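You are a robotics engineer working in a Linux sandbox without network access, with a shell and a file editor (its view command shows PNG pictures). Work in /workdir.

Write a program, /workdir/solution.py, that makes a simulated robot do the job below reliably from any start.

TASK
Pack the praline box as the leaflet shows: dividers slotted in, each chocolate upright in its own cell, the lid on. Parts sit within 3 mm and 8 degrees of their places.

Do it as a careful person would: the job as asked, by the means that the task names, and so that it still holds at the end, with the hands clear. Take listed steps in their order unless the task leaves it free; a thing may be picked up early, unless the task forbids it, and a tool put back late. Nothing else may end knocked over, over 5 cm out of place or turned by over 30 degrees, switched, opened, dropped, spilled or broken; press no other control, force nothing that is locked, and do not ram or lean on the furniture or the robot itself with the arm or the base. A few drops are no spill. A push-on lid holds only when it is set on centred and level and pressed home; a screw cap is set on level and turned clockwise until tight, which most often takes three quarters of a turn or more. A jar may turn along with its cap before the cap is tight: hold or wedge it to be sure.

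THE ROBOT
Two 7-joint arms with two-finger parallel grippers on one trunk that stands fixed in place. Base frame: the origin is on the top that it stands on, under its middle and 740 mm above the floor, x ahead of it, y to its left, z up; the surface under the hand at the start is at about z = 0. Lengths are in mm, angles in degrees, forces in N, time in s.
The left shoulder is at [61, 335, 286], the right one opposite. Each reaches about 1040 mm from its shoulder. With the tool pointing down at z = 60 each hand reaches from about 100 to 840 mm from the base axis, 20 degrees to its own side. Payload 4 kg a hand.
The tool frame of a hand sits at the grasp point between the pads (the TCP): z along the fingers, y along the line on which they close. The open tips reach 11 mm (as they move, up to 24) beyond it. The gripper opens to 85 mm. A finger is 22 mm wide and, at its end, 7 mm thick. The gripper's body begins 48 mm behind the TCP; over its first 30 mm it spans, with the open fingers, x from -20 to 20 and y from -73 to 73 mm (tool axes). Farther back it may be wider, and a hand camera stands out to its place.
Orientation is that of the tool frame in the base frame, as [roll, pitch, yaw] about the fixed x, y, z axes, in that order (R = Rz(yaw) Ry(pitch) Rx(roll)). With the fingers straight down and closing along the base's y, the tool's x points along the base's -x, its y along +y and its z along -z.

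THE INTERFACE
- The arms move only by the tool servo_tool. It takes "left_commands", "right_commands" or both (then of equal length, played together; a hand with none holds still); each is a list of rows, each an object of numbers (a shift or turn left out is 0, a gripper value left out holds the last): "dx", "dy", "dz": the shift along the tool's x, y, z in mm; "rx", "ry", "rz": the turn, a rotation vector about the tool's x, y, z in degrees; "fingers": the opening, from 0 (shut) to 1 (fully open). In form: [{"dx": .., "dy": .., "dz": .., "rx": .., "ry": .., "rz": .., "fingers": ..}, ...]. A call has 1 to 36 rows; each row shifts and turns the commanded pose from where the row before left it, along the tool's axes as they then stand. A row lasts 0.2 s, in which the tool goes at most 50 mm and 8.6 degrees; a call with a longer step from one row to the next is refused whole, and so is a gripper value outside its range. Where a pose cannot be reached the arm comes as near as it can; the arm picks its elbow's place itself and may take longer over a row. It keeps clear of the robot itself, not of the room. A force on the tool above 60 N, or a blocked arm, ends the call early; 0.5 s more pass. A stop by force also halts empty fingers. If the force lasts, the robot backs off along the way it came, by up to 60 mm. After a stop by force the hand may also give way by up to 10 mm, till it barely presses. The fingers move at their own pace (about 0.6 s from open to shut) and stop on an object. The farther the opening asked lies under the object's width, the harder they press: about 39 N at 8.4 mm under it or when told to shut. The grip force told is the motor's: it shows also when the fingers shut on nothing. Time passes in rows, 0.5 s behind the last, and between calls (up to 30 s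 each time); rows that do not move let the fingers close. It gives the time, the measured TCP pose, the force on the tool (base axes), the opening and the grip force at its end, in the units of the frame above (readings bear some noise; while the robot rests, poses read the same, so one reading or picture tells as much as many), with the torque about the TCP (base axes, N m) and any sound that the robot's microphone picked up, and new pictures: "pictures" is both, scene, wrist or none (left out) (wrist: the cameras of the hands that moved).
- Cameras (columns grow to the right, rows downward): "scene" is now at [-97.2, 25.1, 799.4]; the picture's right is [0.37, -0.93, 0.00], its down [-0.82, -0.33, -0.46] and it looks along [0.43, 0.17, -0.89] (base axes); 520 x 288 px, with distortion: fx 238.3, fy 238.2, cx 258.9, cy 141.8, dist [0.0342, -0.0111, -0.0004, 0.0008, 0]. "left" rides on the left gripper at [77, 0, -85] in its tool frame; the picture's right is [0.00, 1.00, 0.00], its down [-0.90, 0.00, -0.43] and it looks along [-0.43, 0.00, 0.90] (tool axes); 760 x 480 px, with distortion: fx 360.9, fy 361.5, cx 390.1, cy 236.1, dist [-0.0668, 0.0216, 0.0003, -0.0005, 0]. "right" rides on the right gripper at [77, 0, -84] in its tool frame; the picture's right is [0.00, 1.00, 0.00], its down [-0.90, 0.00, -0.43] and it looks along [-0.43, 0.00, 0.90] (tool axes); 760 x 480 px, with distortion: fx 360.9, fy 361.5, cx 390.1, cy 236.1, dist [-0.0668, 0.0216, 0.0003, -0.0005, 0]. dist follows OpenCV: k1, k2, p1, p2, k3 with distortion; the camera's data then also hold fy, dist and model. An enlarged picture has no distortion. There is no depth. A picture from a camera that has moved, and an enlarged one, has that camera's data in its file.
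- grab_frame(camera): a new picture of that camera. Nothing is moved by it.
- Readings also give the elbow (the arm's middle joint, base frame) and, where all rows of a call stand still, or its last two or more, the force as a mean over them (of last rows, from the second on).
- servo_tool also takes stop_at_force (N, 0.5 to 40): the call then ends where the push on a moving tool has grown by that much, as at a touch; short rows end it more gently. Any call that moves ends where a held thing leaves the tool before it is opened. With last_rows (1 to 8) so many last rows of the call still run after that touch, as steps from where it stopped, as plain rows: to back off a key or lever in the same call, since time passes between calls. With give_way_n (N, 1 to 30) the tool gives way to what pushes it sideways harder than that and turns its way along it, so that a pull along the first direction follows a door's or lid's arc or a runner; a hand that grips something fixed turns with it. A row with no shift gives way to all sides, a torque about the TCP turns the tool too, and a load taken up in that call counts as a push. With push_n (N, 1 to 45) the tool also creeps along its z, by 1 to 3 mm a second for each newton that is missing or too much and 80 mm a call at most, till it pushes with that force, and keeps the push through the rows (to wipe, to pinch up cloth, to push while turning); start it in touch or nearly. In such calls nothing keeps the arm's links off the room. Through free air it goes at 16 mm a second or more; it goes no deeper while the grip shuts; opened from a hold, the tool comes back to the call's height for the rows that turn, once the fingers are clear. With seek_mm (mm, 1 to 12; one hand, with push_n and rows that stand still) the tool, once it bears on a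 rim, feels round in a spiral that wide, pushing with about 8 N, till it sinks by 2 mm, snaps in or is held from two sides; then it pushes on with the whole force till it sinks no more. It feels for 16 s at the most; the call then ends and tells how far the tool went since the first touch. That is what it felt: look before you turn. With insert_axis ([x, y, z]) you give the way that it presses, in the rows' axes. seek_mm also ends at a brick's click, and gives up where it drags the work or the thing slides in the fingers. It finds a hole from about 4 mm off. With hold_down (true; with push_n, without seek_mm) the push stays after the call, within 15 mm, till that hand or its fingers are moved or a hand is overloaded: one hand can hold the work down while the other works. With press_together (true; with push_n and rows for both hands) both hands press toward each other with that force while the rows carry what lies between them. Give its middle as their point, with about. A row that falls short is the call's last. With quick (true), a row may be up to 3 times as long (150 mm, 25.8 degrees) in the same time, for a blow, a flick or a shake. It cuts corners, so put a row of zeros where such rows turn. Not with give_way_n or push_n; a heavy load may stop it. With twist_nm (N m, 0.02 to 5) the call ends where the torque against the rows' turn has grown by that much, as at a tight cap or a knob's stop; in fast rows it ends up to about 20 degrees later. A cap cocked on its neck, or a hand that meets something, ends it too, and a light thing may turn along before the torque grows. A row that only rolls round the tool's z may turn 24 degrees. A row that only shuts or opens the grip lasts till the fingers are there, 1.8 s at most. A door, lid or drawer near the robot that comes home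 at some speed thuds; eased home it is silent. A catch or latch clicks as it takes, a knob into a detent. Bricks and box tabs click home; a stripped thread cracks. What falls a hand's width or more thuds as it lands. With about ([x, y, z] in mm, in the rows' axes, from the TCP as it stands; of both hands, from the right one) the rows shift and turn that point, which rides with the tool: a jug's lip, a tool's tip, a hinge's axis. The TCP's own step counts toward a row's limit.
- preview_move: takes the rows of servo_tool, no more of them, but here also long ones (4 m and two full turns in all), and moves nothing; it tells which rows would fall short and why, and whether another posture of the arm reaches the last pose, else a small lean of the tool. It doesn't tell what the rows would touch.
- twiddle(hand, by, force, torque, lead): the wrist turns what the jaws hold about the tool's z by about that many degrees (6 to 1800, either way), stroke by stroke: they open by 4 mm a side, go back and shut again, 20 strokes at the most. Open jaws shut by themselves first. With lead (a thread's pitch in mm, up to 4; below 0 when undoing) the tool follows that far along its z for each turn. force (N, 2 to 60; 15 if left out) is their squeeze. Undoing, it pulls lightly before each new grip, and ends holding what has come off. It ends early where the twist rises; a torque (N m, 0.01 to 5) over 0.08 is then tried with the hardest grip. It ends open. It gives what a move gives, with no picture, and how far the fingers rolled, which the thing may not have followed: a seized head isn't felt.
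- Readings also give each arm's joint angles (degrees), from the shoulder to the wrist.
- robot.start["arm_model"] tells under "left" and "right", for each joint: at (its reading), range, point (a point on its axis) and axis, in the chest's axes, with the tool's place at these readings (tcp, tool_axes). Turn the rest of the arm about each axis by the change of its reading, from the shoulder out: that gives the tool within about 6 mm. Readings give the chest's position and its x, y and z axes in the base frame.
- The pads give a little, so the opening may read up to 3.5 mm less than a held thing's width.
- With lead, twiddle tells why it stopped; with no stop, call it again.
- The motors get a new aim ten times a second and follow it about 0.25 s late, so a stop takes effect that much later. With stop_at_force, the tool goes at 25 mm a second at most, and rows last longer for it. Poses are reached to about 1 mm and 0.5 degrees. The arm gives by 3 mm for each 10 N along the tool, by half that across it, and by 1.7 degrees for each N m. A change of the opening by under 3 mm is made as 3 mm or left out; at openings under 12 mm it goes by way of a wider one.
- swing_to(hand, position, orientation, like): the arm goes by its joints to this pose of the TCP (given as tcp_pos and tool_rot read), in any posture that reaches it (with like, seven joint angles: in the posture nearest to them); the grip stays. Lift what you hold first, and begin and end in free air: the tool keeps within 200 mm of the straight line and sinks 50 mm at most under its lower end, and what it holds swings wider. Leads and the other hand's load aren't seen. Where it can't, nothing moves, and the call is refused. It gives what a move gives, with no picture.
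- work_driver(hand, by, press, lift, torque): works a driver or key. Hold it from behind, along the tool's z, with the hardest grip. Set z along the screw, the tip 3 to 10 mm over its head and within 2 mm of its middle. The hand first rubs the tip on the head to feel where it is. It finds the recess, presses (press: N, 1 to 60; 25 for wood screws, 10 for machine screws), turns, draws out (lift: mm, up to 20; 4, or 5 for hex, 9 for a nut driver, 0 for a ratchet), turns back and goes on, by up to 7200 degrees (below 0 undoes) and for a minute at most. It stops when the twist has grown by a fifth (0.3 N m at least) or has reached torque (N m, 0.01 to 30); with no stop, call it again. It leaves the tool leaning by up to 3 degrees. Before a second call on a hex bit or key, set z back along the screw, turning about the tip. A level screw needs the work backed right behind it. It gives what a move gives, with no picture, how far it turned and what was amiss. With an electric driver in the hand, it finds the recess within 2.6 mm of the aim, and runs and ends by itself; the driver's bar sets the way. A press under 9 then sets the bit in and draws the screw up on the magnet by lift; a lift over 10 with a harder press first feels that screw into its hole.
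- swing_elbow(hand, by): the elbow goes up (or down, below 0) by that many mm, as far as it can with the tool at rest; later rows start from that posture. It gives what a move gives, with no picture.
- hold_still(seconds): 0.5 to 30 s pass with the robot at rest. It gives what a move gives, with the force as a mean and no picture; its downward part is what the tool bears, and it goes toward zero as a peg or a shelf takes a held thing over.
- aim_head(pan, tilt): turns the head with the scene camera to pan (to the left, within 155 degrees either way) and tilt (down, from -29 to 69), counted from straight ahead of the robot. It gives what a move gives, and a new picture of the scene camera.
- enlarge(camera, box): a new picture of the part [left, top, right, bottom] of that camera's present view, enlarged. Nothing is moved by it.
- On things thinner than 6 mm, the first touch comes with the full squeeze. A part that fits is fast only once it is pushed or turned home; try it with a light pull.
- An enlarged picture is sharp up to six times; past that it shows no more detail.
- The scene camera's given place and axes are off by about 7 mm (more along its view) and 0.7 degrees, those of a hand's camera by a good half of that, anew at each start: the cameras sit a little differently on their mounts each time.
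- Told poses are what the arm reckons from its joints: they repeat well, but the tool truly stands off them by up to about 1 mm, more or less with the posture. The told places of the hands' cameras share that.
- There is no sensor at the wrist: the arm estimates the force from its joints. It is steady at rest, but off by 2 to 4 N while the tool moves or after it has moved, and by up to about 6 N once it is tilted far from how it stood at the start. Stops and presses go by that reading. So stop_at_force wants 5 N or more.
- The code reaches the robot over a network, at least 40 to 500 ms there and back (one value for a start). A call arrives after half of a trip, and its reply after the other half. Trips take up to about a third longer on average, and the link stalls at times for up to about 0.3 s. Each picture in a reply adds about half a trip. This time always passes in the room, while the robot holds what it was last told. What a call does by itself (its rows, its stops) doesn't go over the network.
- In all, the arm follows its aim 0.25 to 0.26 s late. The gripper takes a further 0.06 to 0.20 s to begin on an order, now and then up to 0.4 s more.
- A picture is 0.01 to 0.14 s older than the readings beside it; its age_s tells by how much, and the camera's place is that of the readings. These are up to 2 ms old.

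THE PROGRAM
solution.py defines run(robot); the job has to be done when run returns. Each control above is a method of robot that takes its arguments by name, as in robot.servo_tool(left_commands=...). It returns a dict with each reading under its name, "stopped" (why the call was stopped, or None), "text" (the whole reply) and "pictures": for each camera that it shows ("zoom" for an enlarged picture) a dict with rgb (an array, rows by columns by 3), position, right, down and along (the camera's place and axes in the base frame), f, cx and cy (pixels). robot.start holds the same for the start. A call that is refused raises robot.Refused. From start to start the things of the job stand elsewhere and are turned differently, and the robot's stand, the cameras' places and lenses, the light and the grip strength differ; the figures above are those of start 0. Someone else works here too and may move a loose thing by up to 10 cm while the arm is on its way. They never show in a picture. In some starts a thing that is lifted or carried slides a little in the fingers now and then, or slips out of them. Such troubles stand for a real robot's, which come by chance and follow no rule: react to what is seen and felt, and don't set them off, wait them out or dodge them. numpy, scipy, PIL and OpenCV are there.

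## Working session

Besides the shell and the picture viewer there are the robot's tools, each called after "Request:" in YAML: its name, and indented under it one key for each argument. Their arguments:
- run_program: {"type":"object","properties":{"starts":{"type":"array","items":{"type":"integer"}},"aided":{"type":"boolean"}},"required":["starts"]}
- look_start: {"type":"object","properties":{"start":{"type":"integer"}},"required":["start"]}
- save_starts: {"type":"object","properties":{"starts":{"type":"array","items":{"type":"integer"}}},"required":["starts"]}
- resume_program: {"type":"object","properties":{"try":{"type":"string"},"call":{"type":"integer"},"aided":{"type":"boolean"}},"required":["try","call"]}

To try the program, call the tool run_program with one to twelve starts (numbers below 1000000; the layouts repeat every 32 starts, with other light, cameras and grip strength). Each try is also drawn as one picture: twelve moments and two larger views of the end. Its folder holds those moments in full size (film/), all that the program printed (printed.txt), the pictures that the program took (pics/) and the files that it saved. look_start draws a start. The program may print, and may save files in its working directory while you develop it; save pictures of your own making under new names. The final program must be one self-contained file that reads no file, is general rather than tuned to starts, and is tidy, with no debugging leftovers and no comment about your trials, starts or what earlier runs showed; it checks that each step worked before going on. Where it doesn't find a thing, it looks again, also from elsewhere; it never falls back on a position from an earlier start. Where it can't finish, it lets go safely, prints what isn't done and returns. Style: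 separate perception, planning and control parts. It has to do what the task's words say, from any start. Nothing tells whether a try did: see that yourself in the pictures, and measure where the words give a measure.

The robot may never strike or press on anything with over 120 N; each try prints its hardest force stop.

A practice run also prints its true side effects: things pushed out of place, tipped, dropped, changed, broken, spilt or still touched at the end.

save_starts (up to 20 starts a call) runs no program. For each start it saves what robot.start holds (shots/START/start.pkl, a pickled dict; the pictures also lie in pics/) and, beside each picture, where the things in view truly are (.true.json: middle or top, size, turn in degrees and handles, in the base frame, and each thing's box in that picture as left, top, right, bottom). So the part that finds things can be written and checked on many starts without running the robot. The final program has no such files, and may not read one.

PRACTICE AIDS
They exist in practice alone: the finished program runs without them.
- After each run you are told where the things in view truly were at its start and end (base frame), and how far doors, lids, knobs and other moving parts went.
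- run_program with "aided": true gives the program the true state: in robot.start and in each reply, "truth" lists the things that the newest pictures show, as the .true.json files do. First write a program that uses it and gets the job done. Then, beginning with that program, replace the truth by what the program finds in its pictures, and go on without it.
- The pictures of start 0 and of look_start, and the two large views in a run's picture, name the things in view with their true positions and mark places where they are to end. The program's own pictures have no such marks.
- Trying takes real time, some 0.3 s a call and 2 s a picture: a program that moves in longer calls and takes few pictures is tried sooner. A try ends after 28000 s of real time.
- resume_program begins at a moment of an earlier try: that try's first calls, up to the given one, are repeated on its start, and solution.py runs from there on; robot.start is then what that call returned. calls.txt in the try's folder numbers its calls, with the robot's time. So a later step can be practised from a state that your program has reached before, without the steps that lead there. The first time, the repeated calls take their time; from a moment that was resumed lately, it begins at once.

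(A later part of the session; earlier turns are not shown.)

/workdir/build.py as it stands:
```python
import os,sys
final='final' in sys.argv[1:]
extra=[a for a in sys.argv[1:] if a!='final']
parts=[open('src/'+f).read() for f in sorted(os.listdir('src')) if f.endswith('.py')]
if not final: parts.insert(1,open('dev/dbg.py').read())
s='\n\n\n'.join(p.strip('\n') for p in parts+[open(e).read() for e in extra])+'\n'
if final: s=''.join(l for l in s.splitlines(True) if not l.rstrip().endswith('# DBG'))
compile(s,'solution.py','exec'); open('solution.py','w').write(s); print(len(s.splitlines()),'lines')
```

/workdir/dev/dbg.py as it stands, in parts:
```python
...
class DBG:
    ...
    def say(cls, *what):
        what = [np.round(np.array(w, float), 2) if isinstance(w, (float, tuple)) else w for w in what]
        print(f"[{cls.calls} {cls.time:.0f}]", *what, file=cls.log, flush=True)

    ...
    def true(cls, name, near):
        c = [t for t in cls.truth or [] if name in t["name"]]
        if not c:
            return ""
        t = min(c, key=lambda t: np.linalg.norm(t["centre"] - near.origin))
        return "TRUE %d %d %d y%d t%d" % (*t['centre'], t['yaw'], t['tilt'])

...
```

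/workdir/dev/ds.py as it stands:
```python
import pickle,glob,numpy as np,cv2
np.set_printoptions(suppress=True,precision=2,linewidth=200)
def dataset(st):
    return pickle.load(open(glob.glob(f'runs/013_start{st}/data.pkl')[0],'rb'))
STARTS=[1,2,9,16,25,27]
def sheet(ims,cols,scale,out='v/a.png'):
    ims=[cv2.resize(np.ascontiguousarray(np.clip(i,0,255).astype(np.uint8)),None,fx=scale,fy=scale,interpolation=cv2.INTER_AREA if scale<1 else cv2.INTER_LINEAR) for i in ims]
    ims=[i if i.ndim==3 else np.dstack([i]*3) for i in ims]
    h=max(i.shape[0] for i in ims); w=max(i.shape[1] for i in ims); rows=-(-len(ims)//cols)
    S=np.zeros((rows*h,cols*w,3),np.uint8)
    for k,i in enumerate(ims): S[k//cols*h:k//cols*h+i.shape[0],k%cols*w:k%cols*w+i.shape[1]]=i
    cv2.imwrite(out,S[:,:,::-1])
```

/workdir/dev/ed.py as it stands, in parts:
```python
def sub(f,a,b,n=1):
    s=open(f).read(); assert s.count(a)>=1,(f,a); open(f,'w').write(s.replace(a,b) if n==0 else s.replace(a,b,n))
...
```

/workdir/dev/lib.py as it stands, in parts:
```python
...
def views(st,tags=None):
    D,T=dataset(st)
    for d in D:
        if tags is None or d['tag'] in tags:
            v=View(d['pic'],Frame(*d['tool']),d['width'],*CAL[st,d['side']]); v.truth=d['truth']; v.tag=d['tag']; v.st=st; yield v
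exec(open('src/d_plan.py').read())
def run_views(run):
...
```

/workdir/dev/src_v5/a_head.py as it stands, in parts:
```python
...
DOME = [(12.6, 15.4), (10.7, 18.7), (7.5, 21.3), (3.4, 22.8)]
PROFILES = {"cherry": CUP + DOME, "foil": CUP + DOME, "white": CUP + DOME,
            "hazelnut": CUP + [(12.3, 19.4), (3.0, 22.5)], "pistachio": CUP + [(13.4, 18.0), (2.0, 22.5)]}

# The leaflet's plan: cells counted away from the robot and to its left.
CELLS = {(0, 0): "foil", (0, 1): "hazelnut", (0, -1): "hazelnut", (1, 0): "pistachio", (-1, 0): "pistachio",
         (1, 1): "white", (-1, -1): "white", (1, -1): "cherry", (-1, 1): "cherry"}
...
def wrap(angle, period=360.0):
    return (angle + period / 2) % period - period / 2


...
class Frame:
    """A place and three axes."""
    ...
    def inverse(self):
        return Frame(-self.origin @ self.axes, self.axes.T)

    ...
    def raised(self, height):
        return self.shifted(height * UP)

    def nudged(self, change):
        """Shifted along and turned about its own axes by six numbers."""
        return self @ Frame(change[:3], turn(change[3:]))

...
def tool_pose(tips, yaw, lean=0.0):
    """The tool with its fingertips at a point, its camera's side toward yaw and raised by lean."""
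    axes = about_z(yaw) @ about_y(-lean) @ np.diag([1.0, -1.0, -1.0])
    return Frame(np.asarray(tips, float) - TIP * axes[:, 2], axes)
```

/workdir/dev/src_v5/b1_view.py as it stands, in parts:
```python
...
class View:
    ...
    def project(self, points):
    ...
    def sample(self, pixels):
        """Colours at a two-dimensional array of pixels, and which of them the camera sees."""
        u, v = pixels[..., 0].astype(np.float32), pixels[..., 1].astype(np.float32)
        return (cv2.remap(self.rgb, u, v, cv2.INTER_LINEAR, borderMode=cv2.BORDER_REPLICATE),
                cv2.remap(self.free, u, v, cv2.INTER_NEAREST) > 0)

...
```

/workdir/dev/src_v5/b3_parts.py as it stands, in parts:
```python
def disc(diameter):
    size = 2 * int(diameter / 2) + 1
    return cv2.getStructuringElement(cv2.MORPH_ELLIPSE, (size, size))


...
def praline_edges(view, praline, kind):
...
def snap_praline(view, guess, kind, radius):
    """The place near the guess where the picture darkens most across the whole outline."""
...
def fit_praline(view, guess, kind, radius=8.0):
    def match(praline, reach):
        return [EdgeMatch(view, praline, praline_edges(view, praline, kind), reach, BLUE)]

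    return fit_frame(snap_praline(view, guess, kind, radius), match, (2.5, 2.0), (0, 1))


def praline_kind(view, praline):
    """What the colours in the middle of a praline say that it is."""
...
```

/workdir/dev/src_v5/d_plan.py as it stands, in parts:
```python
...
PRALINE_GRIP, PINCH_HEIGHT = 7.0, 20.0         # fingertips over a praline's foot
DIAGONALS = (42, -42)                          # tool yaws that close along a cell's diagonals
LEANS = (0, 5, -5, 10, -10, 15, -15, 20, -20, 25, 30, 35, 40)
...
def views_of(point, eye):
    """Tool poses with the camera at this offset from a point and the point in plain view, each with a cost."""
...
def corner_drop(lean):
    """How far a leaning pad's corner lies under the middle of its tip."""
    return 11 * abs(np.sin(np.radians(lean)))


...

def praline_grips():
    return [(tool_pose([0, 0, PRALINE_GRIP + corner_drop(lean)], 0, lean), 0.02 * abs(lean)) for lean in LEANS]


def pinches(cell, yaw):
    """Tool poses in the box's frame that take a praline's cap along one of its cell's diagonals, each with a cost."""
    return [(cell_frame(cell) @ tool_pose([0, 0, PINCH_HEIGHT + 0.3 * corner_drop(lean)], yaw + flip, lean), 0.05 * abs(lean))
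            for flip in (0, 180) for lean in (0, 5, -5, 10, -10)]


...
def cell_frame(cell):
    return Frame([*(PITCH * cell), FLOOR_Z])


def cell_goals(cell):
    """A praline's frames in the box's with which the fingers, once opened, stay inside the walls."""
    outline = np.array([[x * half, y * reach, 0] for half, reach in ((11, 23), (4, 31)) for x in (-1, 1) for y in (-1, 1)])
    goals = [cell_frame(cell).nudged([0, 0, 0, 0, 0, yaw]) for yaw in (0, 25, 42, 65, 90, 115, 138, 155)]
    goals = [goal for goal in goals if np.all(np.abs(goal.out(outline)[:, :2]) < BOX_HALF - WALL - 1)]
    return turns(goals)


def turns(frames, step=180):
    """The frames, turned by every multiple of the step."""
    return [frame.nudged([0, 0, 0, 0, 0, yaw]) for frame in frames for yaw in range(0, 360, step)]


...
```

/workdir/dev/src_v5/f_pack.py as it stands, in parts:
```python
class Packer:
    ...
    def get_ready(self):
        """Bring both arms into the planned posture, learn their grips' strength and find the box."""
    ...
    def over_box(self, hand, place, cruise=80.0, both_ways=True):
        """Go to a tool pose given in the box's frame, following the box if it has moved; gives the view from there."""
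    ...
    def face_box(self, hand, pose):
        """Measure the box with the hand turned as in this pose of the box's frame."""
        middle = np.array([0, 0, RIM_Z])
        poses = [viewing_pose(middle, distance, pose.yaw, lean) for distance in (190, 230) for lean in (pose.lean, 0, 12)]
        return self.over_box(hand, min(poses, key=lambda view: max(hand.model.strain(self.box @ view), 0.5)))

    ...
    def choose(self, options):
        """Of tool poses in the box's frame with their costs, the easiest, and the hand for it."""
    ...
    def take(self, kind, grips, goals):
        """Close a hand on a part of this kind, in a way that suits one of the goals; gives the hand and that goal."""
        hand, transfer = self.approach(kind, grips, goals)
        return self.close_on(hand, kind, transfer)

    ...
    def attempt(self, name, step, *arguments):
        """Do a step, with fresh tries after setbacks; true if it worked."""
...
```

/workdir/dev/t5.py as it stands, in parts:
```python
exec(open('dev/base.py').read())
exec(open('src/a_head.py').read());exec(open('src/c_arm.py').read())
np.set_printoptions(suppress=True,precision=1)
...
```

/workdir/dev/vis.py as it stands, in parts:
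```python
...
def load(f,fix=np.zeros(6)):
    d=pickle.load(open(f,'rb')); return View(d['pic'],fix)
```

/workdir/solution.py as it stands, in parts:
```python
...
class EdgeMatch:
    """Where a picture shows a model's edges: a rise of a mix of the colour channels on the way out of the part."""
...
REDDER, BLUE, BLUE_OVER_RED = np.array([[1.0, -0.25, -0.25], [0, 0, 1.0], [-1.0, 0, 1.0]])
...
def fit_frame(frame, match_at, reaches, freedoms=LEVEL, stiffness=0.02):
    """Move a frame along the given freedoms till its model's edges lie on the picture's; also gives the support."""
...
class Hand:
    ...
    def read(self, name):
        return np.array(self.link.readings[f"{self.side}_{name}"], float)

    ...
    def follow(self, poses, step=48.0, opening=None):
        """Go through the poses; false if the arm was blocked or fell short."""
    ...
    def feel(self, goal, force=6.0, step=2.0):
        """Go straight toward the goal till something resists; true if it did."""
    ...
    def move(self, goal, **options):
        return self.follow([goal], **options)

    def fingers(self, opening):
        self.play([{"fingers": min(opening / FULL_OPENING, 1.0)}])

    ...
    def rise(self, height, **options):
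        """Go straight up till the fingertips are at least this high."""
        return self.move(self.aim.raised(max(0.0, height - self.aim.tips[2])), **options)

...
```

Request:
resume_program:
  try: "040_start202"
  call: 498
  aided: true

```text
start 202: the program ran to its end; ended at 808 s after 13 calls; force stops 0; side effects: pb lid is still touched; picture: runs/051_start202/film.png
truly, at the start (base frame, mm): long divider strip middle [163.0, 325.0, 22.0], turned -102.0 degrees; long divider strip middle [196.0, 319.0, 22.0], turned -102.0 degrees; short divider strip middle [228.0, 312.0, 22.0], turned -102.0 degrees; short divider strip middle [260.0, 306.0, 22.0], turned -102.0 degrees; ribboned lid middle [361.0, 285.0, 38.0], turned -102.0 degrees; cherry bonbon middle [279.0, -285.0, 16.0], turned -82.0 degrees; pistachio praline middle [303.0, -443.0, 16.0], turned -42.0 degrees; white truffle middle [291.0, -364.0, 16.0], turned -2.0 degrees; hazelnut praline middle [370.0, -352.0, 16.0], turned 38.0 degrees; foil bonbon middle [382.0, -432.0, 16.0], turned 78.0 degrees; hazelnut praline middle [358.0, -273.0, 16.0], turned 118.0 degrees; white truffle middle [222.0, -375.0, 16.0], turned 158.0 degrees; pistachio praline middle [233.0, -454.0, 16.0], turned -162.0 degrees; cherry bonbon middle [210.0, -295.0, 16.0], turned -122.0 degrees; praline leaflet middle [603.0, -101.0, 133.0], turned -92.0 degrees; praline box middle [325.0, -15.0, 34.0], turned -90.0 degrees
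truly, at the end (base frame, mm): long divider strip middle [303.0, -14.0, 31.0], turned 90.0 degrees; long divider strip middle [348.0, -14.0, 31.0], turned -90.0 degrees; short divider strip middle [326.0, 10.0, 31.0], turned 180.0 degrees; short divider strip middle [326.0, -38.0, 31.0], turned 180.0 degrees; ribboned lid middle [198.0, 659.0, 316.0], turned 60.0 degrees; cherry bonbon middle [370.0, -63.0, 34.0], turned 114.0 degrees; pistachio praline middle [370.0, -14.0, 34.0], turned 165.0 degrees; white truffle middle [371.0, 33.0, 34.0], turned 136.0 degrees; hazelnut praline middle [325.0, -63.0, 34.0], turned 87.0 degrees; foil bonbon middle [326.0, -13.0, 34.0], turned -166.0 degrees; hazelnut praline middle [325.0, 36.0, 34.0], turned 156.0 degrees; white truffle middle [282.0, -63.0, 34.0], turned -65.0 degrees; pistachio praline middle [283.0, -15.0, 34.0], turned -136.0 degrees; cherry bonbon middle [282.0, 33.0, 34.0], turned -85.0 degrees; praline box middle [326.0, -14.0, 34.0], turned -90.0 degrees; packing jig middle [325.0, -14.0, 13.0], turned -90.0 degrees
lid [326.0, -14.0, 52.0] 90.0 0
box [326.0, -14.0, 34.0] yaw -90.0; foi 1.0/0; haz 1.9/0; haz 1.2/0; pis 0.4/0; pis 1.7/0; whi 1.5/0; whi 0.7/0; che 0.7/0; che 1.5/0; long 0.2/0/0; long 0.8/0/0; short 0.2/0/0; short 0.2/0/0
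```

Request:
resume_program:
  try: "040_start203"
  call: 532
  aided: true

```text
start 203: the program ran to its end; ended at 908 s after 16 calls; force stops 0; side effects: pb lid is still touched; picture: runs/052_start203/film.png
truly, at the start (base frame, mm): long divider strip middle [127.0, 118.0, 22.0], turned -102.0 degrees; long divider strip middle [159.0, 111.0, 22.0], turned -102.0 degrees; short divider strip middle [191.0, 104.0, 22.0], turned -102.0 degrees; short divider strip middle [223.0, 98.0, 22.0], turned -102.0 degrees; ribboned lid middle [324.0, 76.0, 38.0], turned -102.0 degrees; cherry bonbon middle [285.0, -477.0, 16.0], turned -94.0 degrees; pistachio praline middle [273.0, -636.0, 16.0], turned -54.0 degrees; white truffle middle [279.0, -556.0, 16.0], turned -14.0 degrees; hazelnut praline middle [358.0, -562.0, 16.0], turned 26.0 degrees; foil bonbon middle [353.0, -642.0, 16.0], turned 66.0 degrees; hazelnut praline middle [364.0, -483.0, 16.0], turned 106.0 degrees; white truffle middle [209.0, -551.0, 16.0], turned 146.0 degrees; pistachio praline middle [203.0, -631.0, 16.0], turned -174.0 degrees; cherry bonbon middle [215.0, -471.0, 16.0], turned -134.0 degrees; praline leaflet middle [573.0, -208.0, 133.0], turned -89.0 degrees; praline tray middle [299.0, -558.0, 6.0], turned -94.0 degrees
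truly, at the end (base frame, mm): long divider strip middle [348.0, -215.0, 31.0], turned 90.0 degrees; long divider strip middle [304.0, -215.0, 31.0], turned 90.0 degrees; short divider strip middle [325.0, -239.0, 31.0], turned -180.0 degrees; short divider strip middle [325.0, -191.0, 31.0], turned -180.0 degrees; ribboned lid middle [199.0, 660.0, 315.0], turned 60.0 degrees; cherry bonbon middle [370.0, -263.0, 34.0], turned -23.0 degrees; pistachio praline middle [370.0, -215.0, 34.0], turned 106.0 degrees; white truffle middle [370.0, -167.0, 34.0], turned 31.0 degrees; hazelnut praline middle [326.0, -167.0, 34.0], turned -146.0 degrees; foil bonbon middle [325.0, -214.0, 34.0], turned -137.0 degrees; hazelnut praline middle [325.0, -263.0, 34.0], turned 147.0 degrees; white truffle middle [281.0, -263.0, 34.0], turned -179.0 degrees; pistachio praline middle [282.0, -215.0, 34.0], turned -146.0 degrees; cherry bonbon middle [280.0, -166.0, 34.0], turned -62.0 degrees; praline box middle [326.0, -215.0, 34.0], turned -90.0 degrees; packing jig middle [325.0, -215.0, 13.0], turned -90.0 degrees
lid [326.0, -215.0, 52.0] -90.0 0
box [326.0, -215.0, 34.0] yaw -90.0; foi 1.4/0; haz 0.4/0; haz 1.1/0; pis 0.4/0; pis 0.4/0; whi 0.6/0; whi 0.7/0; che 0.6/0; che 1.7/0; long 0.2/0/0; long 0.2/0/0; short 1.0/0/0; short 1.0/0/0
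```

```bash
cd /workdir && python3 build.py final && md5sum solution.py dev/final_v1.py runs/040_start192/solution.py && grep -nE 'DBG|truth|pickle|open\(|TODO|start [0-9]' solution.py; awk '{ if (length($0)>m) m=length($0) } END {print "longest line", m}' solution.py; python3 - <<'E'
import ast,re,collections
src=open('solution.py').read(); tree=ast.parse(src)
words=collections.Counter(re.findall(r'[A-Za-z_]\w*',src))
names=set()
for n in ast.walk(tree):
    if isinstance(n,(ast.FunctionDef,ast.ClassDef)): names.add(n.name)
    if isinstance(n,ast.Name) and isinstance(n.ctx,ast.Store): names.add(n.id)
    if isinstance(n,ast.Attribute) and isinstance(n.ctx,ast.Store): names.add(n.attr)
    if isinstance(n,ast.alias): names.add((n.asname or n.name).split('.')[0])
print('named once:',[n for n in names if words[n]<2])
for f in ast.walk(tree):
    if isinstance(f,ast.FunctionDef):
        st={n.id for n in ast.walk(f) if isinstance(n,ast.Name) and isinstance(n.ctx,ast.Store)}|{a.arg for a in f.args.args}
        ld={n.id for n in ast.walk(f) if isinstance(n,ast.Name) and isinstance(n.ctx,ast.Load)}
        u=st-ld-{'_','self'}
        if u: print(f.name,u)
attrs_ld={n.attr for n in ast.walk(tree) if isinstance(n,ast.Attribute) and isinstance(n.ctx,ast.Load)}
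print('attrs never read:',{n.attr for n in ast.walk(tree) if isinstance(n,ast.Attribute) and isinstance(n.ctx,ast.Store)}-attrs_ld)
E
for s in 192 193 194 195 196 197 198 199 200 201 202 203; do echo $s $(cat runs/040_start$s/printed.txt | tr '\n' '|'); done
```

```text
2066 lines
90c71ee17d39e46b3799c89da9d54a44  solution.py
90c71ee17d39e46b3799c89da9d54a44  dev/final_v1.py
90c71ee17d39e46b3799c89da9d54a44  runs/040_start192/solution.py
longest line 126
named once: ['__matmul__', 'run']
leaves_warm {'after'}
attrs never read: set()
192 The box is packed.|
193 The box is packed.|
194 The box is packed.|
195 The box is packed.|
196 long divider: it slipped out of the fingers|cherry praline: the fingers closed on nothing|The box is packed.|
197 The box is packed.|
198 The box is packed.|
199 The box is packed.|
200 long divider: it slipped out of the fingers|The box is packed.|
201 long divider: it slipped out of the fingers|The box is packed.|
202 The box is packed.|
203 long divider: it slipped out of the fingers|The box is packed.|
```

```bash
cd /workdir && ls v | head -40; ls shots | head; ls runs/041_start196/pics; grep -l zoom -r runs/*/calls.txt 2>/dev/null | head -3; grep -l enlarge runs/*/calls.txt | head; python3 - <<'E'
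import glob,json,os,numpy as np
F=sorted(glob.glob('runs/040_start196/pics/*.json'),key=lambda f:int(os.path.basename(f).split('_')[0]))
out=[]
for f in F:
    j=json.load(open(f)); p=j.get('position')
    if p and p[1]<-120: out.append((os.path.basename(f)[:-5],[int(a) for a in p]))
print(out)
E
```

```text
a.png
b.png
c.png
0
1
10
11
12
13
14
15
16
17
545_scene.json
545_scene.png
556_right.json
556_right.png
runs/004_start4/calls.txt
runs/005_start4/calls.txt
runs/007_start4/calls.txt
runs/008_start18/calls.txt
runs/011_start18/calls.txt
[('000_right', [461, -423, 342]), ('011_right', [391, -190, 431]), ('014_right', [390, -189, 432]), ('018_right', [220, -189, 432]), ('022_right', [219, -549, 431]), ('027_right', [391, -549, 431]), ('246_right', [363, -397, 173]), ('262_right', [309, -227, 181]), ('277_right', [406, -147, 167]), ('294_right', [415, -365, 167]), ('309_right', [355, -447, 152]), ('328_left', [227, -330, 175]), ('347_left', [195, -390, 177]), ('365_left', [192, -263, 174]), ('380_left', [273, -253, 173]), ('387_left', [200, -265, 359]), ('392_left', [170, -373, 174])]
```

```bash
cd /workdir && ls runs/004_start4/pics runs/005_start4/pics runs/007_start4/pics runs/008_start18/pics | grep -i zoom | grep png | head -20; python3 - <<'E'
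import cv2,glob,numpy as np
exec(open('dev/ds.py').read())
ims=[cv2.imread(f'runs/040_start196/pics/{n}.png')[:,:,::-1] for n in ('365_left','380_left','387_left','392_left')]
sheet(ims,2,0.8,'v/a.png')
z=sorted(glob.glob('runs/004_start4/pics/*zoom*.png'))
print(z)
ims=[cv2.imread(z[0])[:,:,::-1], cv2.imread('runs/041_start196/pics/556_right.png')[:,:,::-1]]
sheet(ims,2,1.0,'v/b.png')
E
```

```text
004_zoom.png
010_zoom.png
018_zoom.png
034_zoom.png
003_zoom.png
004_zoom.png
005_zoom.png
006_zoom.png
007_zoom.png
008_zoom.png
009_zoom.png
010_zoom.png
011_zoom.png
016_zoom.png
017_zoom.png
018_zoom.png
019_zoom.png
020_zoom.png
021_zoom.png
022_zoom.png
['runs/004_start4/pics/004_zoom.png', 'runs/004_start4/pics/010_zoom.png', 'runs/004_start4/pics/018_zoom.png', 'runs/004_start4/pics/034_zoom.png']
```

View /workdir/v/a.png

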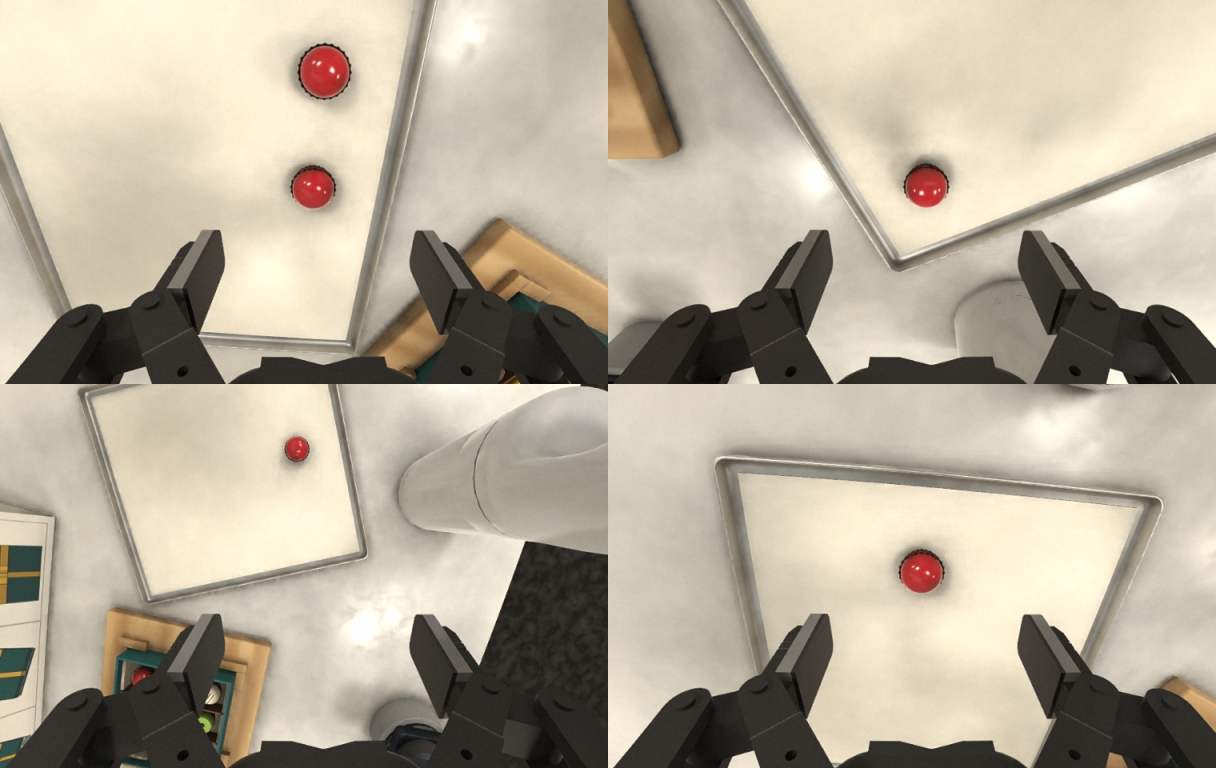

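View /workdir/v/b.png

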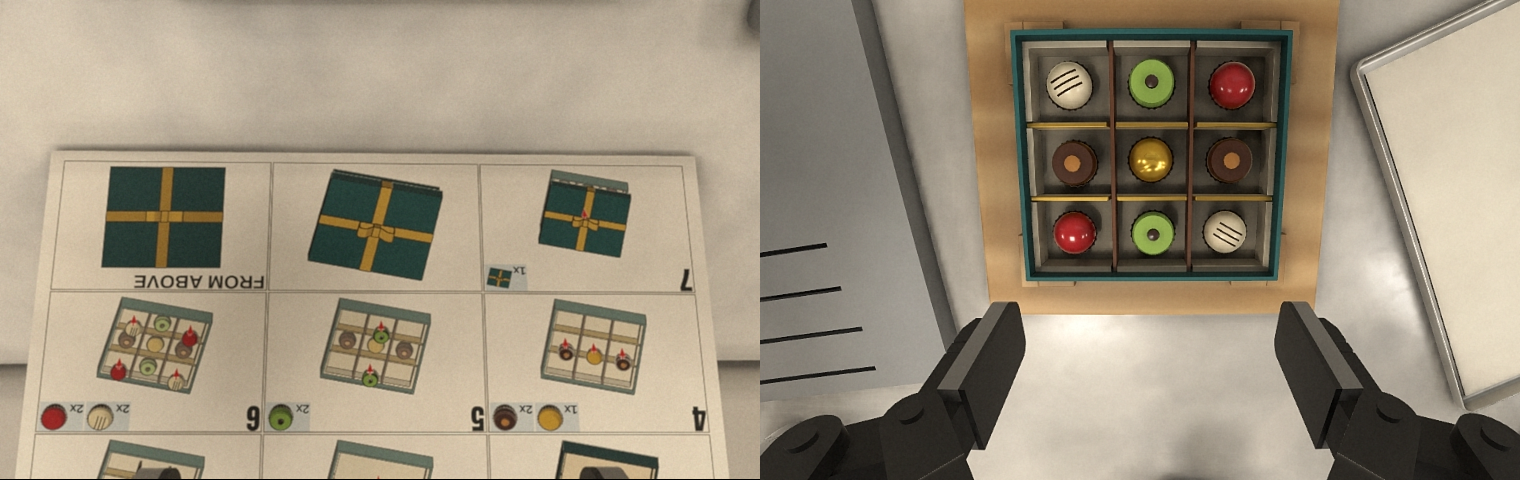

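```bash
cd /workdir && python3 - <<'E'
import cv2,glob,json,numpy as np
exec(open('dev/ds.py').read())
z=sorted(glob.glob('runs/00[4578]_start*/pics/*zoom*.png'))
print(len(z))
ims=[]
for i,f in enumerate(z[:48]):
    im=cv2.resize(cv2.imread(f)[:,:,::-1],(228,144),interpolation=cv2.INTER_AREA).copy()
    cv2.putText(im,f.split('/')[1][:3]+'/'+f.split('/')[-1][:3],(2,14),0,0.5,(255,0,0),1); ims.append(im)
sheet(ims,6,1.0,'v/a.png')
t=json.load(open(glob.glob('shots/0/pics/*right.true.json')[0]))
print(json.dumps([x for x in (t if isinstance(t,list) else t.get('things',t)) if 'truffle' in str(x) or 'cherry' in str(x)][:2]))
E
```

```text
30
[{"name": "cherry bonbon", "centre": [219.0, -45.0, 16.0], "size": [29.0, 29.0, 23.0], "yaw": -83.0, "tilt": 0, "foot_top_z": [4.0, 27.0], "box": [283, -16, 307, -8]}, {"name": "white truffle", "centre": [228.0, -124.0, 16.0], "size": [29.0, 29.0, 23.0], "yaw": -3.0, "tilt": 0, "foot_top_z": [4.0, 27.0], "box": [195, -14, 228, 5]}]
```

View /workdir/v/a.png

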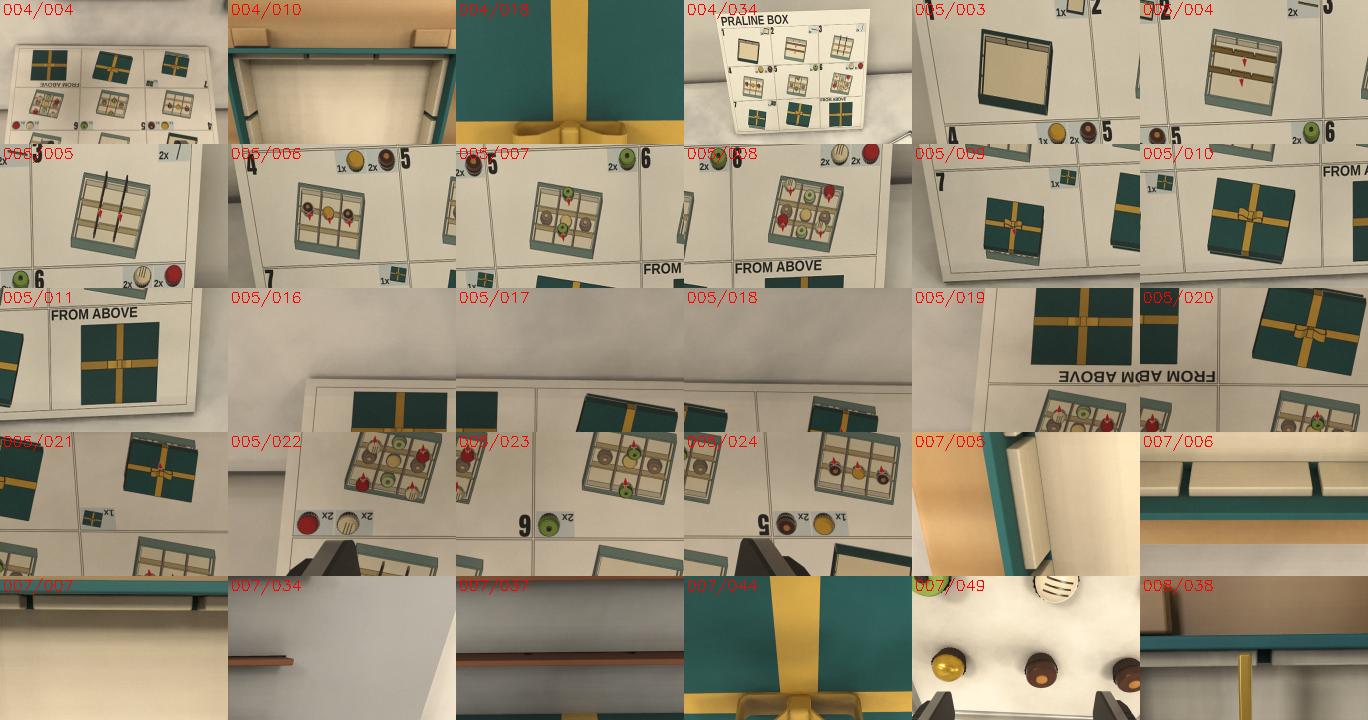

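```bash
cd /workdir && python3 - <<'E'
import cv2,glob,numpy as np
exec(open('dev/ds.py').read())
a=cv2.imread('runs/005_start4/pics/008_zoom.png')[:,:,::-1]; b=cv2.imread('runs/005_start4/pics/022_zoom.png')[:,:,::-1]
c=cv2.imread('runs/041_start196/pics/556_right.png')[:,:,::-1]
print(a.shape,b.shape)
r=lambda im: cv2.resize(np.ascontiguousarray(im),(480,480),interpolation=cv2.INTER_CUBIC)
sheet([r(a[70:400,240:570]),r(b[0:400,280:760]),r(c[40:130,265:355])],3,1.0,'v/a.png')
E
```

```text
(289, 520, 3) (479, 760, 3)
```

```bash
cd /workdir && python3 - <<'E'
import cv2,glob,numpy as np
exec(open('dev/ds.py').read())
a=cv2.imread('runs/005_start4/pics/008_zoom.png')[:,:,::-1]; b=cv2.imread('runs/005_start4/pics/022_zoom.png')[:,:,::-1]
c=cv2.imread('runs/041_start196/pics/556_right.png')[:,:,::-1]
r=lambda im: cv2.resize(np.ascontiguousarray(im),(480,480),interpolation=cv2.INTER_CUBIC)
sheet([r(a[40:240,170:370]),r(b[0:360,360:720][::-1,::-1]),r(c[40:130,265:355])],3,1.0,'v/a.png')
E
```

```text
(no output)
```

View /workdir/v/a.png

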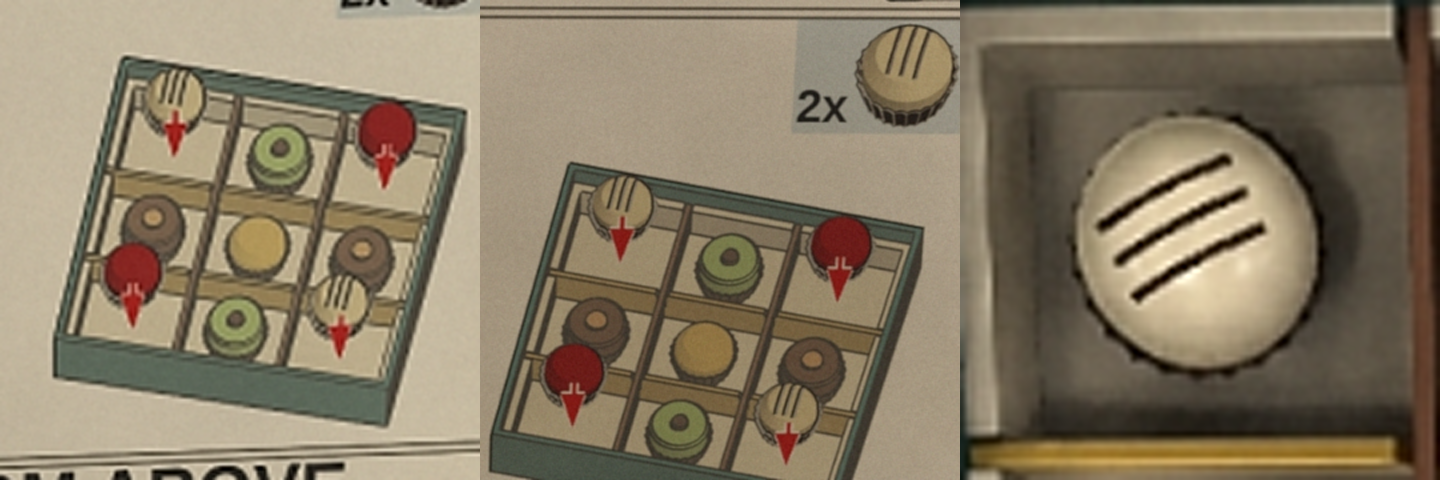

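```bash
cd /workdir && grep -n "def praline_kind" -B12 -A22 src/b3_parts.py | head -60 && cat > dev/t46.py <<'E'
exec(open('dev/lib.py').read())
def stripes_yaw(view, truffle):
    x, y = np.meshgrid(*[np.arange(-10, 10.1, 0.25)] * 2, indexing="ij")
    radius = np.hypot(x, y)
    dome = np.stack([x, y, np.interp(radius, *np.array(DOME[::-1]).T)], -1)
    grey = np.log(view.sample(view.project(truffle.out(dome)))[0].mean(axis=2) + 8)
    lines = cv2.GaussianBlur(cv2.morphologyEx(grey, cv2.MORPH_BLACKHAT, disc(13)), (0, 0), 2)
    along_x, along_y = np.gradient(lines)
    across = np.sum(((along_x + 1j * along_y) ** 2)[radius < 6.5])
    return truffle.yaw + np.degrees(np.angle(-across)) / 2, abs(across)/np.sum((along_x**2+along_y**2)[radius<6.5])
rows=[]
for st in STARTS:
    for v in views(st):
        for t in v.truth or []:
            if 'truffle' not in t['name']: continue
            g=Frame([*t['centre'][:2],t['centre'][2]-12])
            sight=v.camera.origin-g.origin; d=np.linalg.norm(sight)
            if sight[2]/d<0.7 or not v.sample(v.project(g.out([[x,y,20] for x in(-16,16) for y in (-16,16)]))[None])[1].all(): continue
            p,s=fit_praline(v,g,'white',4.0)
            if praline_kind(v,p)!='white': continue
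            y,c=stripes_yaw(v,p)
            rows.append((d,sight[2]/d,wrap(y-t['yaw']-90,180),c))
R=np.array(rows)
for lo,hi in ((0,200),(200,300),(300,400),(400,500),(500,900)):
    r=R[(R[:,0]>=lo)&(R[:,0]<hi)]
    if len(r): print(lo,hi,len(r),'mean %.1f'%r[:,2].mean(),'abs pct',np.percentile(np.abs(r[:,2]),[50,90,100]),'coh',np.percentile(r[:,3],[0,10,50]))
E
python3 dev/t46.py
```

```text
216-    (inner, seen), (outer, _) = view.sample(moved - 0.8 * normals), view.sample(moved + 1.6 * normals)
217-    contrast = np.clip(np.log((outer[..., 2] + 8) / (inner[..., 2] + 8)), 0, 0.3) * seen
218-    return guess.shifted(shifts[np.argmax(contrast.sum(axis=1))])
219-
220-
221-def fit_praline(view, guess, kind, radius=8.0):
222-    def match(praline, reach):
223-        return [EdgeMatch(view, praline, praline_edges(view, praline, kind), reach, BLUE)]
224-
225-    return fit_frame(snap_praline(view, guess, kind, radius), match, (2.5, 2.0), (0, 1))
226-
227-
228:def praline_kind(view, praline):
229-    """What the colours in the middle of a praline say that it is."""
230-    points, colours, seen = view.chart(praline.raised(19), 24, 24, 0.5)
231-    radius = np.linalg.norm(points - praline.raised(19).origin, axis=2)
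232-    inside, around = radius < 11, (radius > 20) & (radius < 24)
233-    if seen[inside].mean() < 0.9:
234-        return None
235-    classes = colour_classes(colours)
236-    share = {name: mask[inside].mean() for name, mask in classes.items()}
237-    if classes["teal"][around].mean() > 0.35:
238-        return None
239-    for kind, colour in (("cherry", "red"), ("pistachio", "green"), ("foil", "gold")):
240-        if share[colour] > 0.3:
241-            return kind
242-    if 0.04 < share["nut"] < 0.45 and share["cream"] < 0.3:
243-        return "hazelnut"
244-    stripes = dark_lines(colours, 0.5)[radius < 7].mean()
245-    return "white" if share["cream"] > 0.35 and stripes > 0.08 else None
246-
247-
248-def is_bare(view, cell):
249-    """Whether the plain floor shows in the middle of a cell."""
250-    _, colours, seen = view.chart(cell, 11, 11, 0.5)
0 200 17 mean -0.4 abs pct [0.42 0.95 1.09] coh [0.94 0.98 0.99]
200 300 13 mean -0.5 abs pct [0.63 1.04 1.26] coh [0.94 0.95 0.97]
400 500 29 mean -0.2 abs pct [0.63 1.44 1.66] coh [0.86 0.91 0.96]
500 900 23 mean -0.5 abs pct [0.83 1.34 3.56] coh [0.89 0.9  0.96]
```

```bash
cd /workdir && grep -n "The pralines" -A75 src/f_pack.py | sed -n 1,75p; grep -n "def approach" -A28 src/f_pack.py; cat dev/ed.py
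```

```text
424:    # The pralines
425-
426-    def see_cell(self, cell):
427-        """How far the cell's praline stands off the cell's middle, in the box's frame."""
428-        kind, middle = CELLS[cell], cell_frame(cell)
429-        for eye in ([0, 0, 200], [0, 0, 165]):
430-            hand, pose = self.choose(views_of(middle.origin, np.array(eye, float)))
431-            view = self.over_box(hand, pose)
432-            praline, support = fit_praline(view, self.box @ middle, kind, 9.0)
433-            offset = self.box.into(praline.origin) - middle.origin
434-            DBG.say("CELL", kind, cell, offset[:2], support, praline_kind(view, praline), hand.side, pose.yaw, pose.lean, DBG.cell(kind, cell))  # DBG
435-            if praline_kind(view, praline) == kind or support > 0.7:
436-                return offset
437-        if is_bare(view, self.box @ middle):
438-            self.filled.discard(cell)
439-        raise Setback("it does not stand in its cell")
440-
441-    def fill_cell(self, cell):
442-        if cell not in self.filled:
443-            self.place_praline(cell)
444-        return self.see_cell(cell)
445-
446-    def place_praline(self, cell):
447-        hand, goal = self.take(CELLS[cell], praline_grips(), cell_goals(cell))
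448-        self.over_box(hand, hand.carrying(goal.raised(42)), 72, False)
449-        DBG.say("  over", hand.width, hand.read("grasp_force"), fr(hand.part), DBG.true(CELLS[cell], hand.part))  # DBG
450-        pose = hand.carrying(self.box @ goal)
451-        hand.feel(pose.raised(LINER_Z + 0.9 + corner_drop(pose.lean) - pose.tips[2]), 6.0, step=3.0)
452-        DBG.say("  down", fr((self.box @ goal).inverse() @ hand.part), hand.width, hand.read("ft_force"))  # DBG
453-        hand.release(hand.width + 4.5)
454-        self.filled.add(cell)
455-        hand.rise(62, step=8)
456-
457-    def pinch(self, cell, yaw, shift):
458-        """Slide a praline along one diagonal of its cell by closing the fingers lightly on its cap."""
459-        hand, pose = self.choose([(pose.shifted(shift), cost) for pose, cost in pinches(cell, yaw)])
460-        self.face_box(hand, pose)
461-        hand.fingers(30)
462-        self.over_box(hand, pose.raised(28), 70, False)
463-        hand.move((self.box @ pose).raised(10), step=9)
464-        hand.feel(self.box @ pose, 6.0)
465-        hand.fingers(14)
466-        DBG.say("  pinch", hand.side, shift[:2], fr(self.box.inverse() @ hand.pose), hand.width, hand.read("grasp_force"), hand.read("ft_force"))  # DBG
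467-        hand.fingers(28)
468-        hand.rise(62, step=8)
469-
470-    def centre_praline(self, cell):
471-        """Pinch a praline toward the middle of its cell, aiming off by what the last pinch left."""
472-        offset, shifts = self.fill_cell(cell), {}
473-        for limit in (1.5, 1.7, 1.9, 2.1, 2.3):
474-            if np.linalg.norm(offset) < limit:
475-                return
476-            for yaw in DIAGONALS:
477-                way = about_z(yaw)[:, 1]
478-                if abs(offset @ way) > 0.9:
479-                    shifts[yaw] = np.clip(shifts[yaw] - 0.8 * offset @ way, -2, 2) if yaw in shifts else 0.0
480-                    self.pinch(cell, yaw, shifts[yaw] * way)
481-            offset = self.see_cell(cell)
482-        if np.linalg.norm(offset) > 2.7:
483-            raise Setback("it stays off the middle of its cell")
484-
485-    # The lid
486-
487-    def see_held_lid(self, hand):
488-        """Measure the lid in the fingers; gives the view of what lies beside it."""
489-        view = hand.look()
490-        lid, support = fit_held_lid(view, hand.part)
491-        DBG.say("  held", fr(hand.part.inverse() @ lid), support, fr(lid), DBG.true("lid", lid))  # DBG
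492-        if support < 0.3:
493-            raise Setback("it is not in the fingers as it was taken")
494-        hand.hold = view.tool.inverse() @ lid
495-        view.hide(lid_corners(lid))
496-        return view
497-
498-    def lid_is_on(self):
198:    def approach(self, kind, grips, goals):
199-        """Bring a hand over a part of this kind and see it from there; gives the hand and the transfer."""
200-        for _ in range(4):
201-            transfer = self.plan(kind, turns(self.locate(kind), 30 if kind in PROFILES else 180), grips, goals)
202-            if transfer.side not in self.calibrated:
203-                self.calibrate(transfer.side)
204-                continue
205-            hand = self.use(transfer.side)
206-            DBG.say("plan", kind, transfer.side, transfer.cost, transfer.grip.tips, transfer.part.yaw, transfer.grip.lean, transfer.goal.yaw)  # DBG
207-            if kind != "lid" or np.linalg.norm(self.box.into(transfer.part.origin)) > 190:
208-                self.face_box(hand, transfer.goal @ transfer.grip)
209-            self.go(hand, (transfer.part @ transfer.grip).raised(55), opening=FULL_OPENING)
210-            view = hand.look()
211-            part = refit(view, transfer.part, kind)
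212-            self.sightings.forget(transfer.part)
213-            if part is not None:
214-                DBG.say("  part", fr(part), DBG.true(kind, part))  # DBG
215-                transfer.part = part
216-                if kind in STRIP_LENGTH:
217-                    seen = [(name, frame) for name in STRIP_LENGTH for frame in self.sightings.of(name)]
218-                    self.standing = neighbours(part, seen + self.standing)
219-                    DBG.say("  standing", len(seen), *[fr(frame) for _, frame in self.standing])  # DBG
220-                return hand, transfer
221-            DBG.say("  NOT THERE", fr(transfer.part), DBG.true(kind, transfer.part))  # DBG
222-            self.overview(hand, transfer.part)
223-        raise Missing("it is never where it was seen")
224-
225-    def hover(self, hand, pose, opening):
226-        """Go to a safe height over a pose that may be tilted, with the fingers set for it."""
def sub(f,a,b,n=1):
    s=open(f).read(); assert s.count(a)>=1,(f,a); open(f,'w').write(s.replace(a,b) if n==0 else s.replace(a,b,n))
def between(f,a,b,new):
    s=open(f).read(); i=s.index(a); j=len(s) if b is None else s.index(b,i); open(f,'w').write(s[:i]+new+s[j:])
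```

```bash
cd /workdir && md5sum solution.py dev/final_v1.py && diff -rq src dev/src_v5; python3 - <<'E'
exec(open('dev/ed.py').read())
sub('src/b3_parts.py','''def fit_praline(view, guess, kind, radius=8.0):
    def match(praline, reach):
        return [EdgeMatch(view, praline, praline_edges(view, praline, kind), reach, BLUE)]

    return fit_frame(snap_praline(view, guess, kind, radius), match, (2.5, 2.0), (0, 1))
''','''def along_stripes(view, truffle):
    """A truffle's frame, turned the short way till its x runs along the stripes on its cap."""
    x, y = np.meshgrid(*[np.arange(-10, 10.1, 0.25)] * 2, indexing="ij")
    radius = np.hypot(x, y)
    cap = truffle.out(np.stack([x, y, np.interp(radius, *np.array(DOME[::-1]).T)], -1))
    grey = np.log(view.sample(view.project(cap))[0].mean(axis=2) + 8)
    rise_x, rise_y = np.gradient(cv2.GaussianBlur(cv2.morphologyEx(grey, cv2.MORPH_BLACKHAT, disc(13)), (0, 0), 2))
    doubled = -np.sum((rise_x + 1j * rise_y)[radius < 6.5] ** 2)
    return truffle.nudged([0, 0, 0, 0, 0, np.angle(doubled, deg=True) / 2])


def fit_praline(view, guess, kind, radius=8.0):
    def match(praline, reach):
        return [EdgeMatch(view, praline, praline_edges(view, praline, kind), reach, BLUE)]

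    praline, support = fit_frame(snap_praline(view, guess, kind, radius), match, (2.5, 2.0), (0, 1))
    return along_stripes(view, praline) if kind == STRIPED else praline, support
''')
sub('src/a_head.py','''# The leaflet's plan: cells counted away from the robot and to its left.
''','''# The leaflet's plan: cells counted away from the robot and to its left; stripes run along the short strips.
STRIPED = "white"
''')
sub('src/d_plan.py','''def praline_grips():
    return [(tool_pose([0, 0, PRALINE_GRIP + corner_drop(lean)], 0, lean), 0.02 * abs(lean)) for lean in LEANS]
''','''def praline_grips(yaws=(0,)):
    return [(tool_pose([0, 0, PRALINE_GRIP + corner_drop(lean)], yaw, lean), 0.02 * abs(lean))
            for yaw in yaws for lean in LEANS]
''')
sub('src/f_pack.py','30 if kind in PROFILES else 180','30 if kind in PROFILES and kind != STRIPED else 180')
sub('src/f_pack.py','''        hand, goal = self.take(CELLS[cell], praline_grips(), cell_goals(cell))
''','''        if CELLS[cell] == STRIPED:
            hand, goal = self.take(STRIPED, praline_grips(DIAGONALS), turns([cell_frame(cell)]))
        else:
            hand, goal = self.take(CELLS[cell], praline_grips(), cell_goals(cell))
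''')
open('dev/x24.py','w').write('''
class Tester(Packer):
    def see(self, cell, tag):
        middle = cell_frame(cell)
        hand, pose = self.choose(views_of(middle.origin, np.array([0, 0, 200.0])))
        view = self.over_box(hand, pose)
        praline, support = fit_praline(view, self.box @ middle, "white", 9.0)
        e = (self.box @ middle).inverse() @ praline
        DBG.say("SEE", cell, tag, e.origin[:2], e.yaw, support, DBG.true("truffle", praline), DBG.true("praline box", self.box))
        return e

    def twist(self, cell, yaw, angle, tight):
        hand, pose = self.choose(pinches(cell, yaw))
        self.face_box(hand, pose)
        hand.fingers(30)
        self.over_box(hand, pose.raised(28), 70, False)
        hand.move((self.box @ pose).raised(10), step=9)
        hand.feel(self.box @ pose, 6.0)
        hand.fingers(tight)
        DBG.say("  pinch", hand.width, hand.read("grasp_force"), hand.read("ft_force"))
        if angle:
            axis = self.box @ cell_frame(cell)
            hand.follow([axis.nudged([0, 0, 0, 0, 0, a]) @ axis.inverse() @ hand.aim for a in np.linspace(0, angle, 5)[1:]])
            DBG.say("  turned", hand.width, hand.read("grasp_force"), hand.read("ft_force"))
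        hand.fingers(23 if angle else 28)
        hand.rise(62, step=8)


def run(robot):
    p = Tester(robot)
    p.get_ready()
    for cell in ((1, 1), (-1, -1)):
        p.attempt("white", p.place_praline, cell)
        p.see(cell, "dropped")
        for yaw in DIAGONALS:
            p.twist(cell, yaw, 0, 14)
            p.see(cell, f"pinch {yaw}")
        for yaw, angle in ((42, -10), (-42, 10), (42, -25), (-42, 25)):
            p.twist(cell, yaw, angle, 14)
            p.see(cell, f"twist {yaw} {angle}")
''')
E
python3 build.py dev/x24.py
```

```text
90c71ee17d39e46b3799c89da9d54a44  solution.py
90c71ee17d39e46b3799c89da9d54a44  dev/final_v1.py
2239 lines
```

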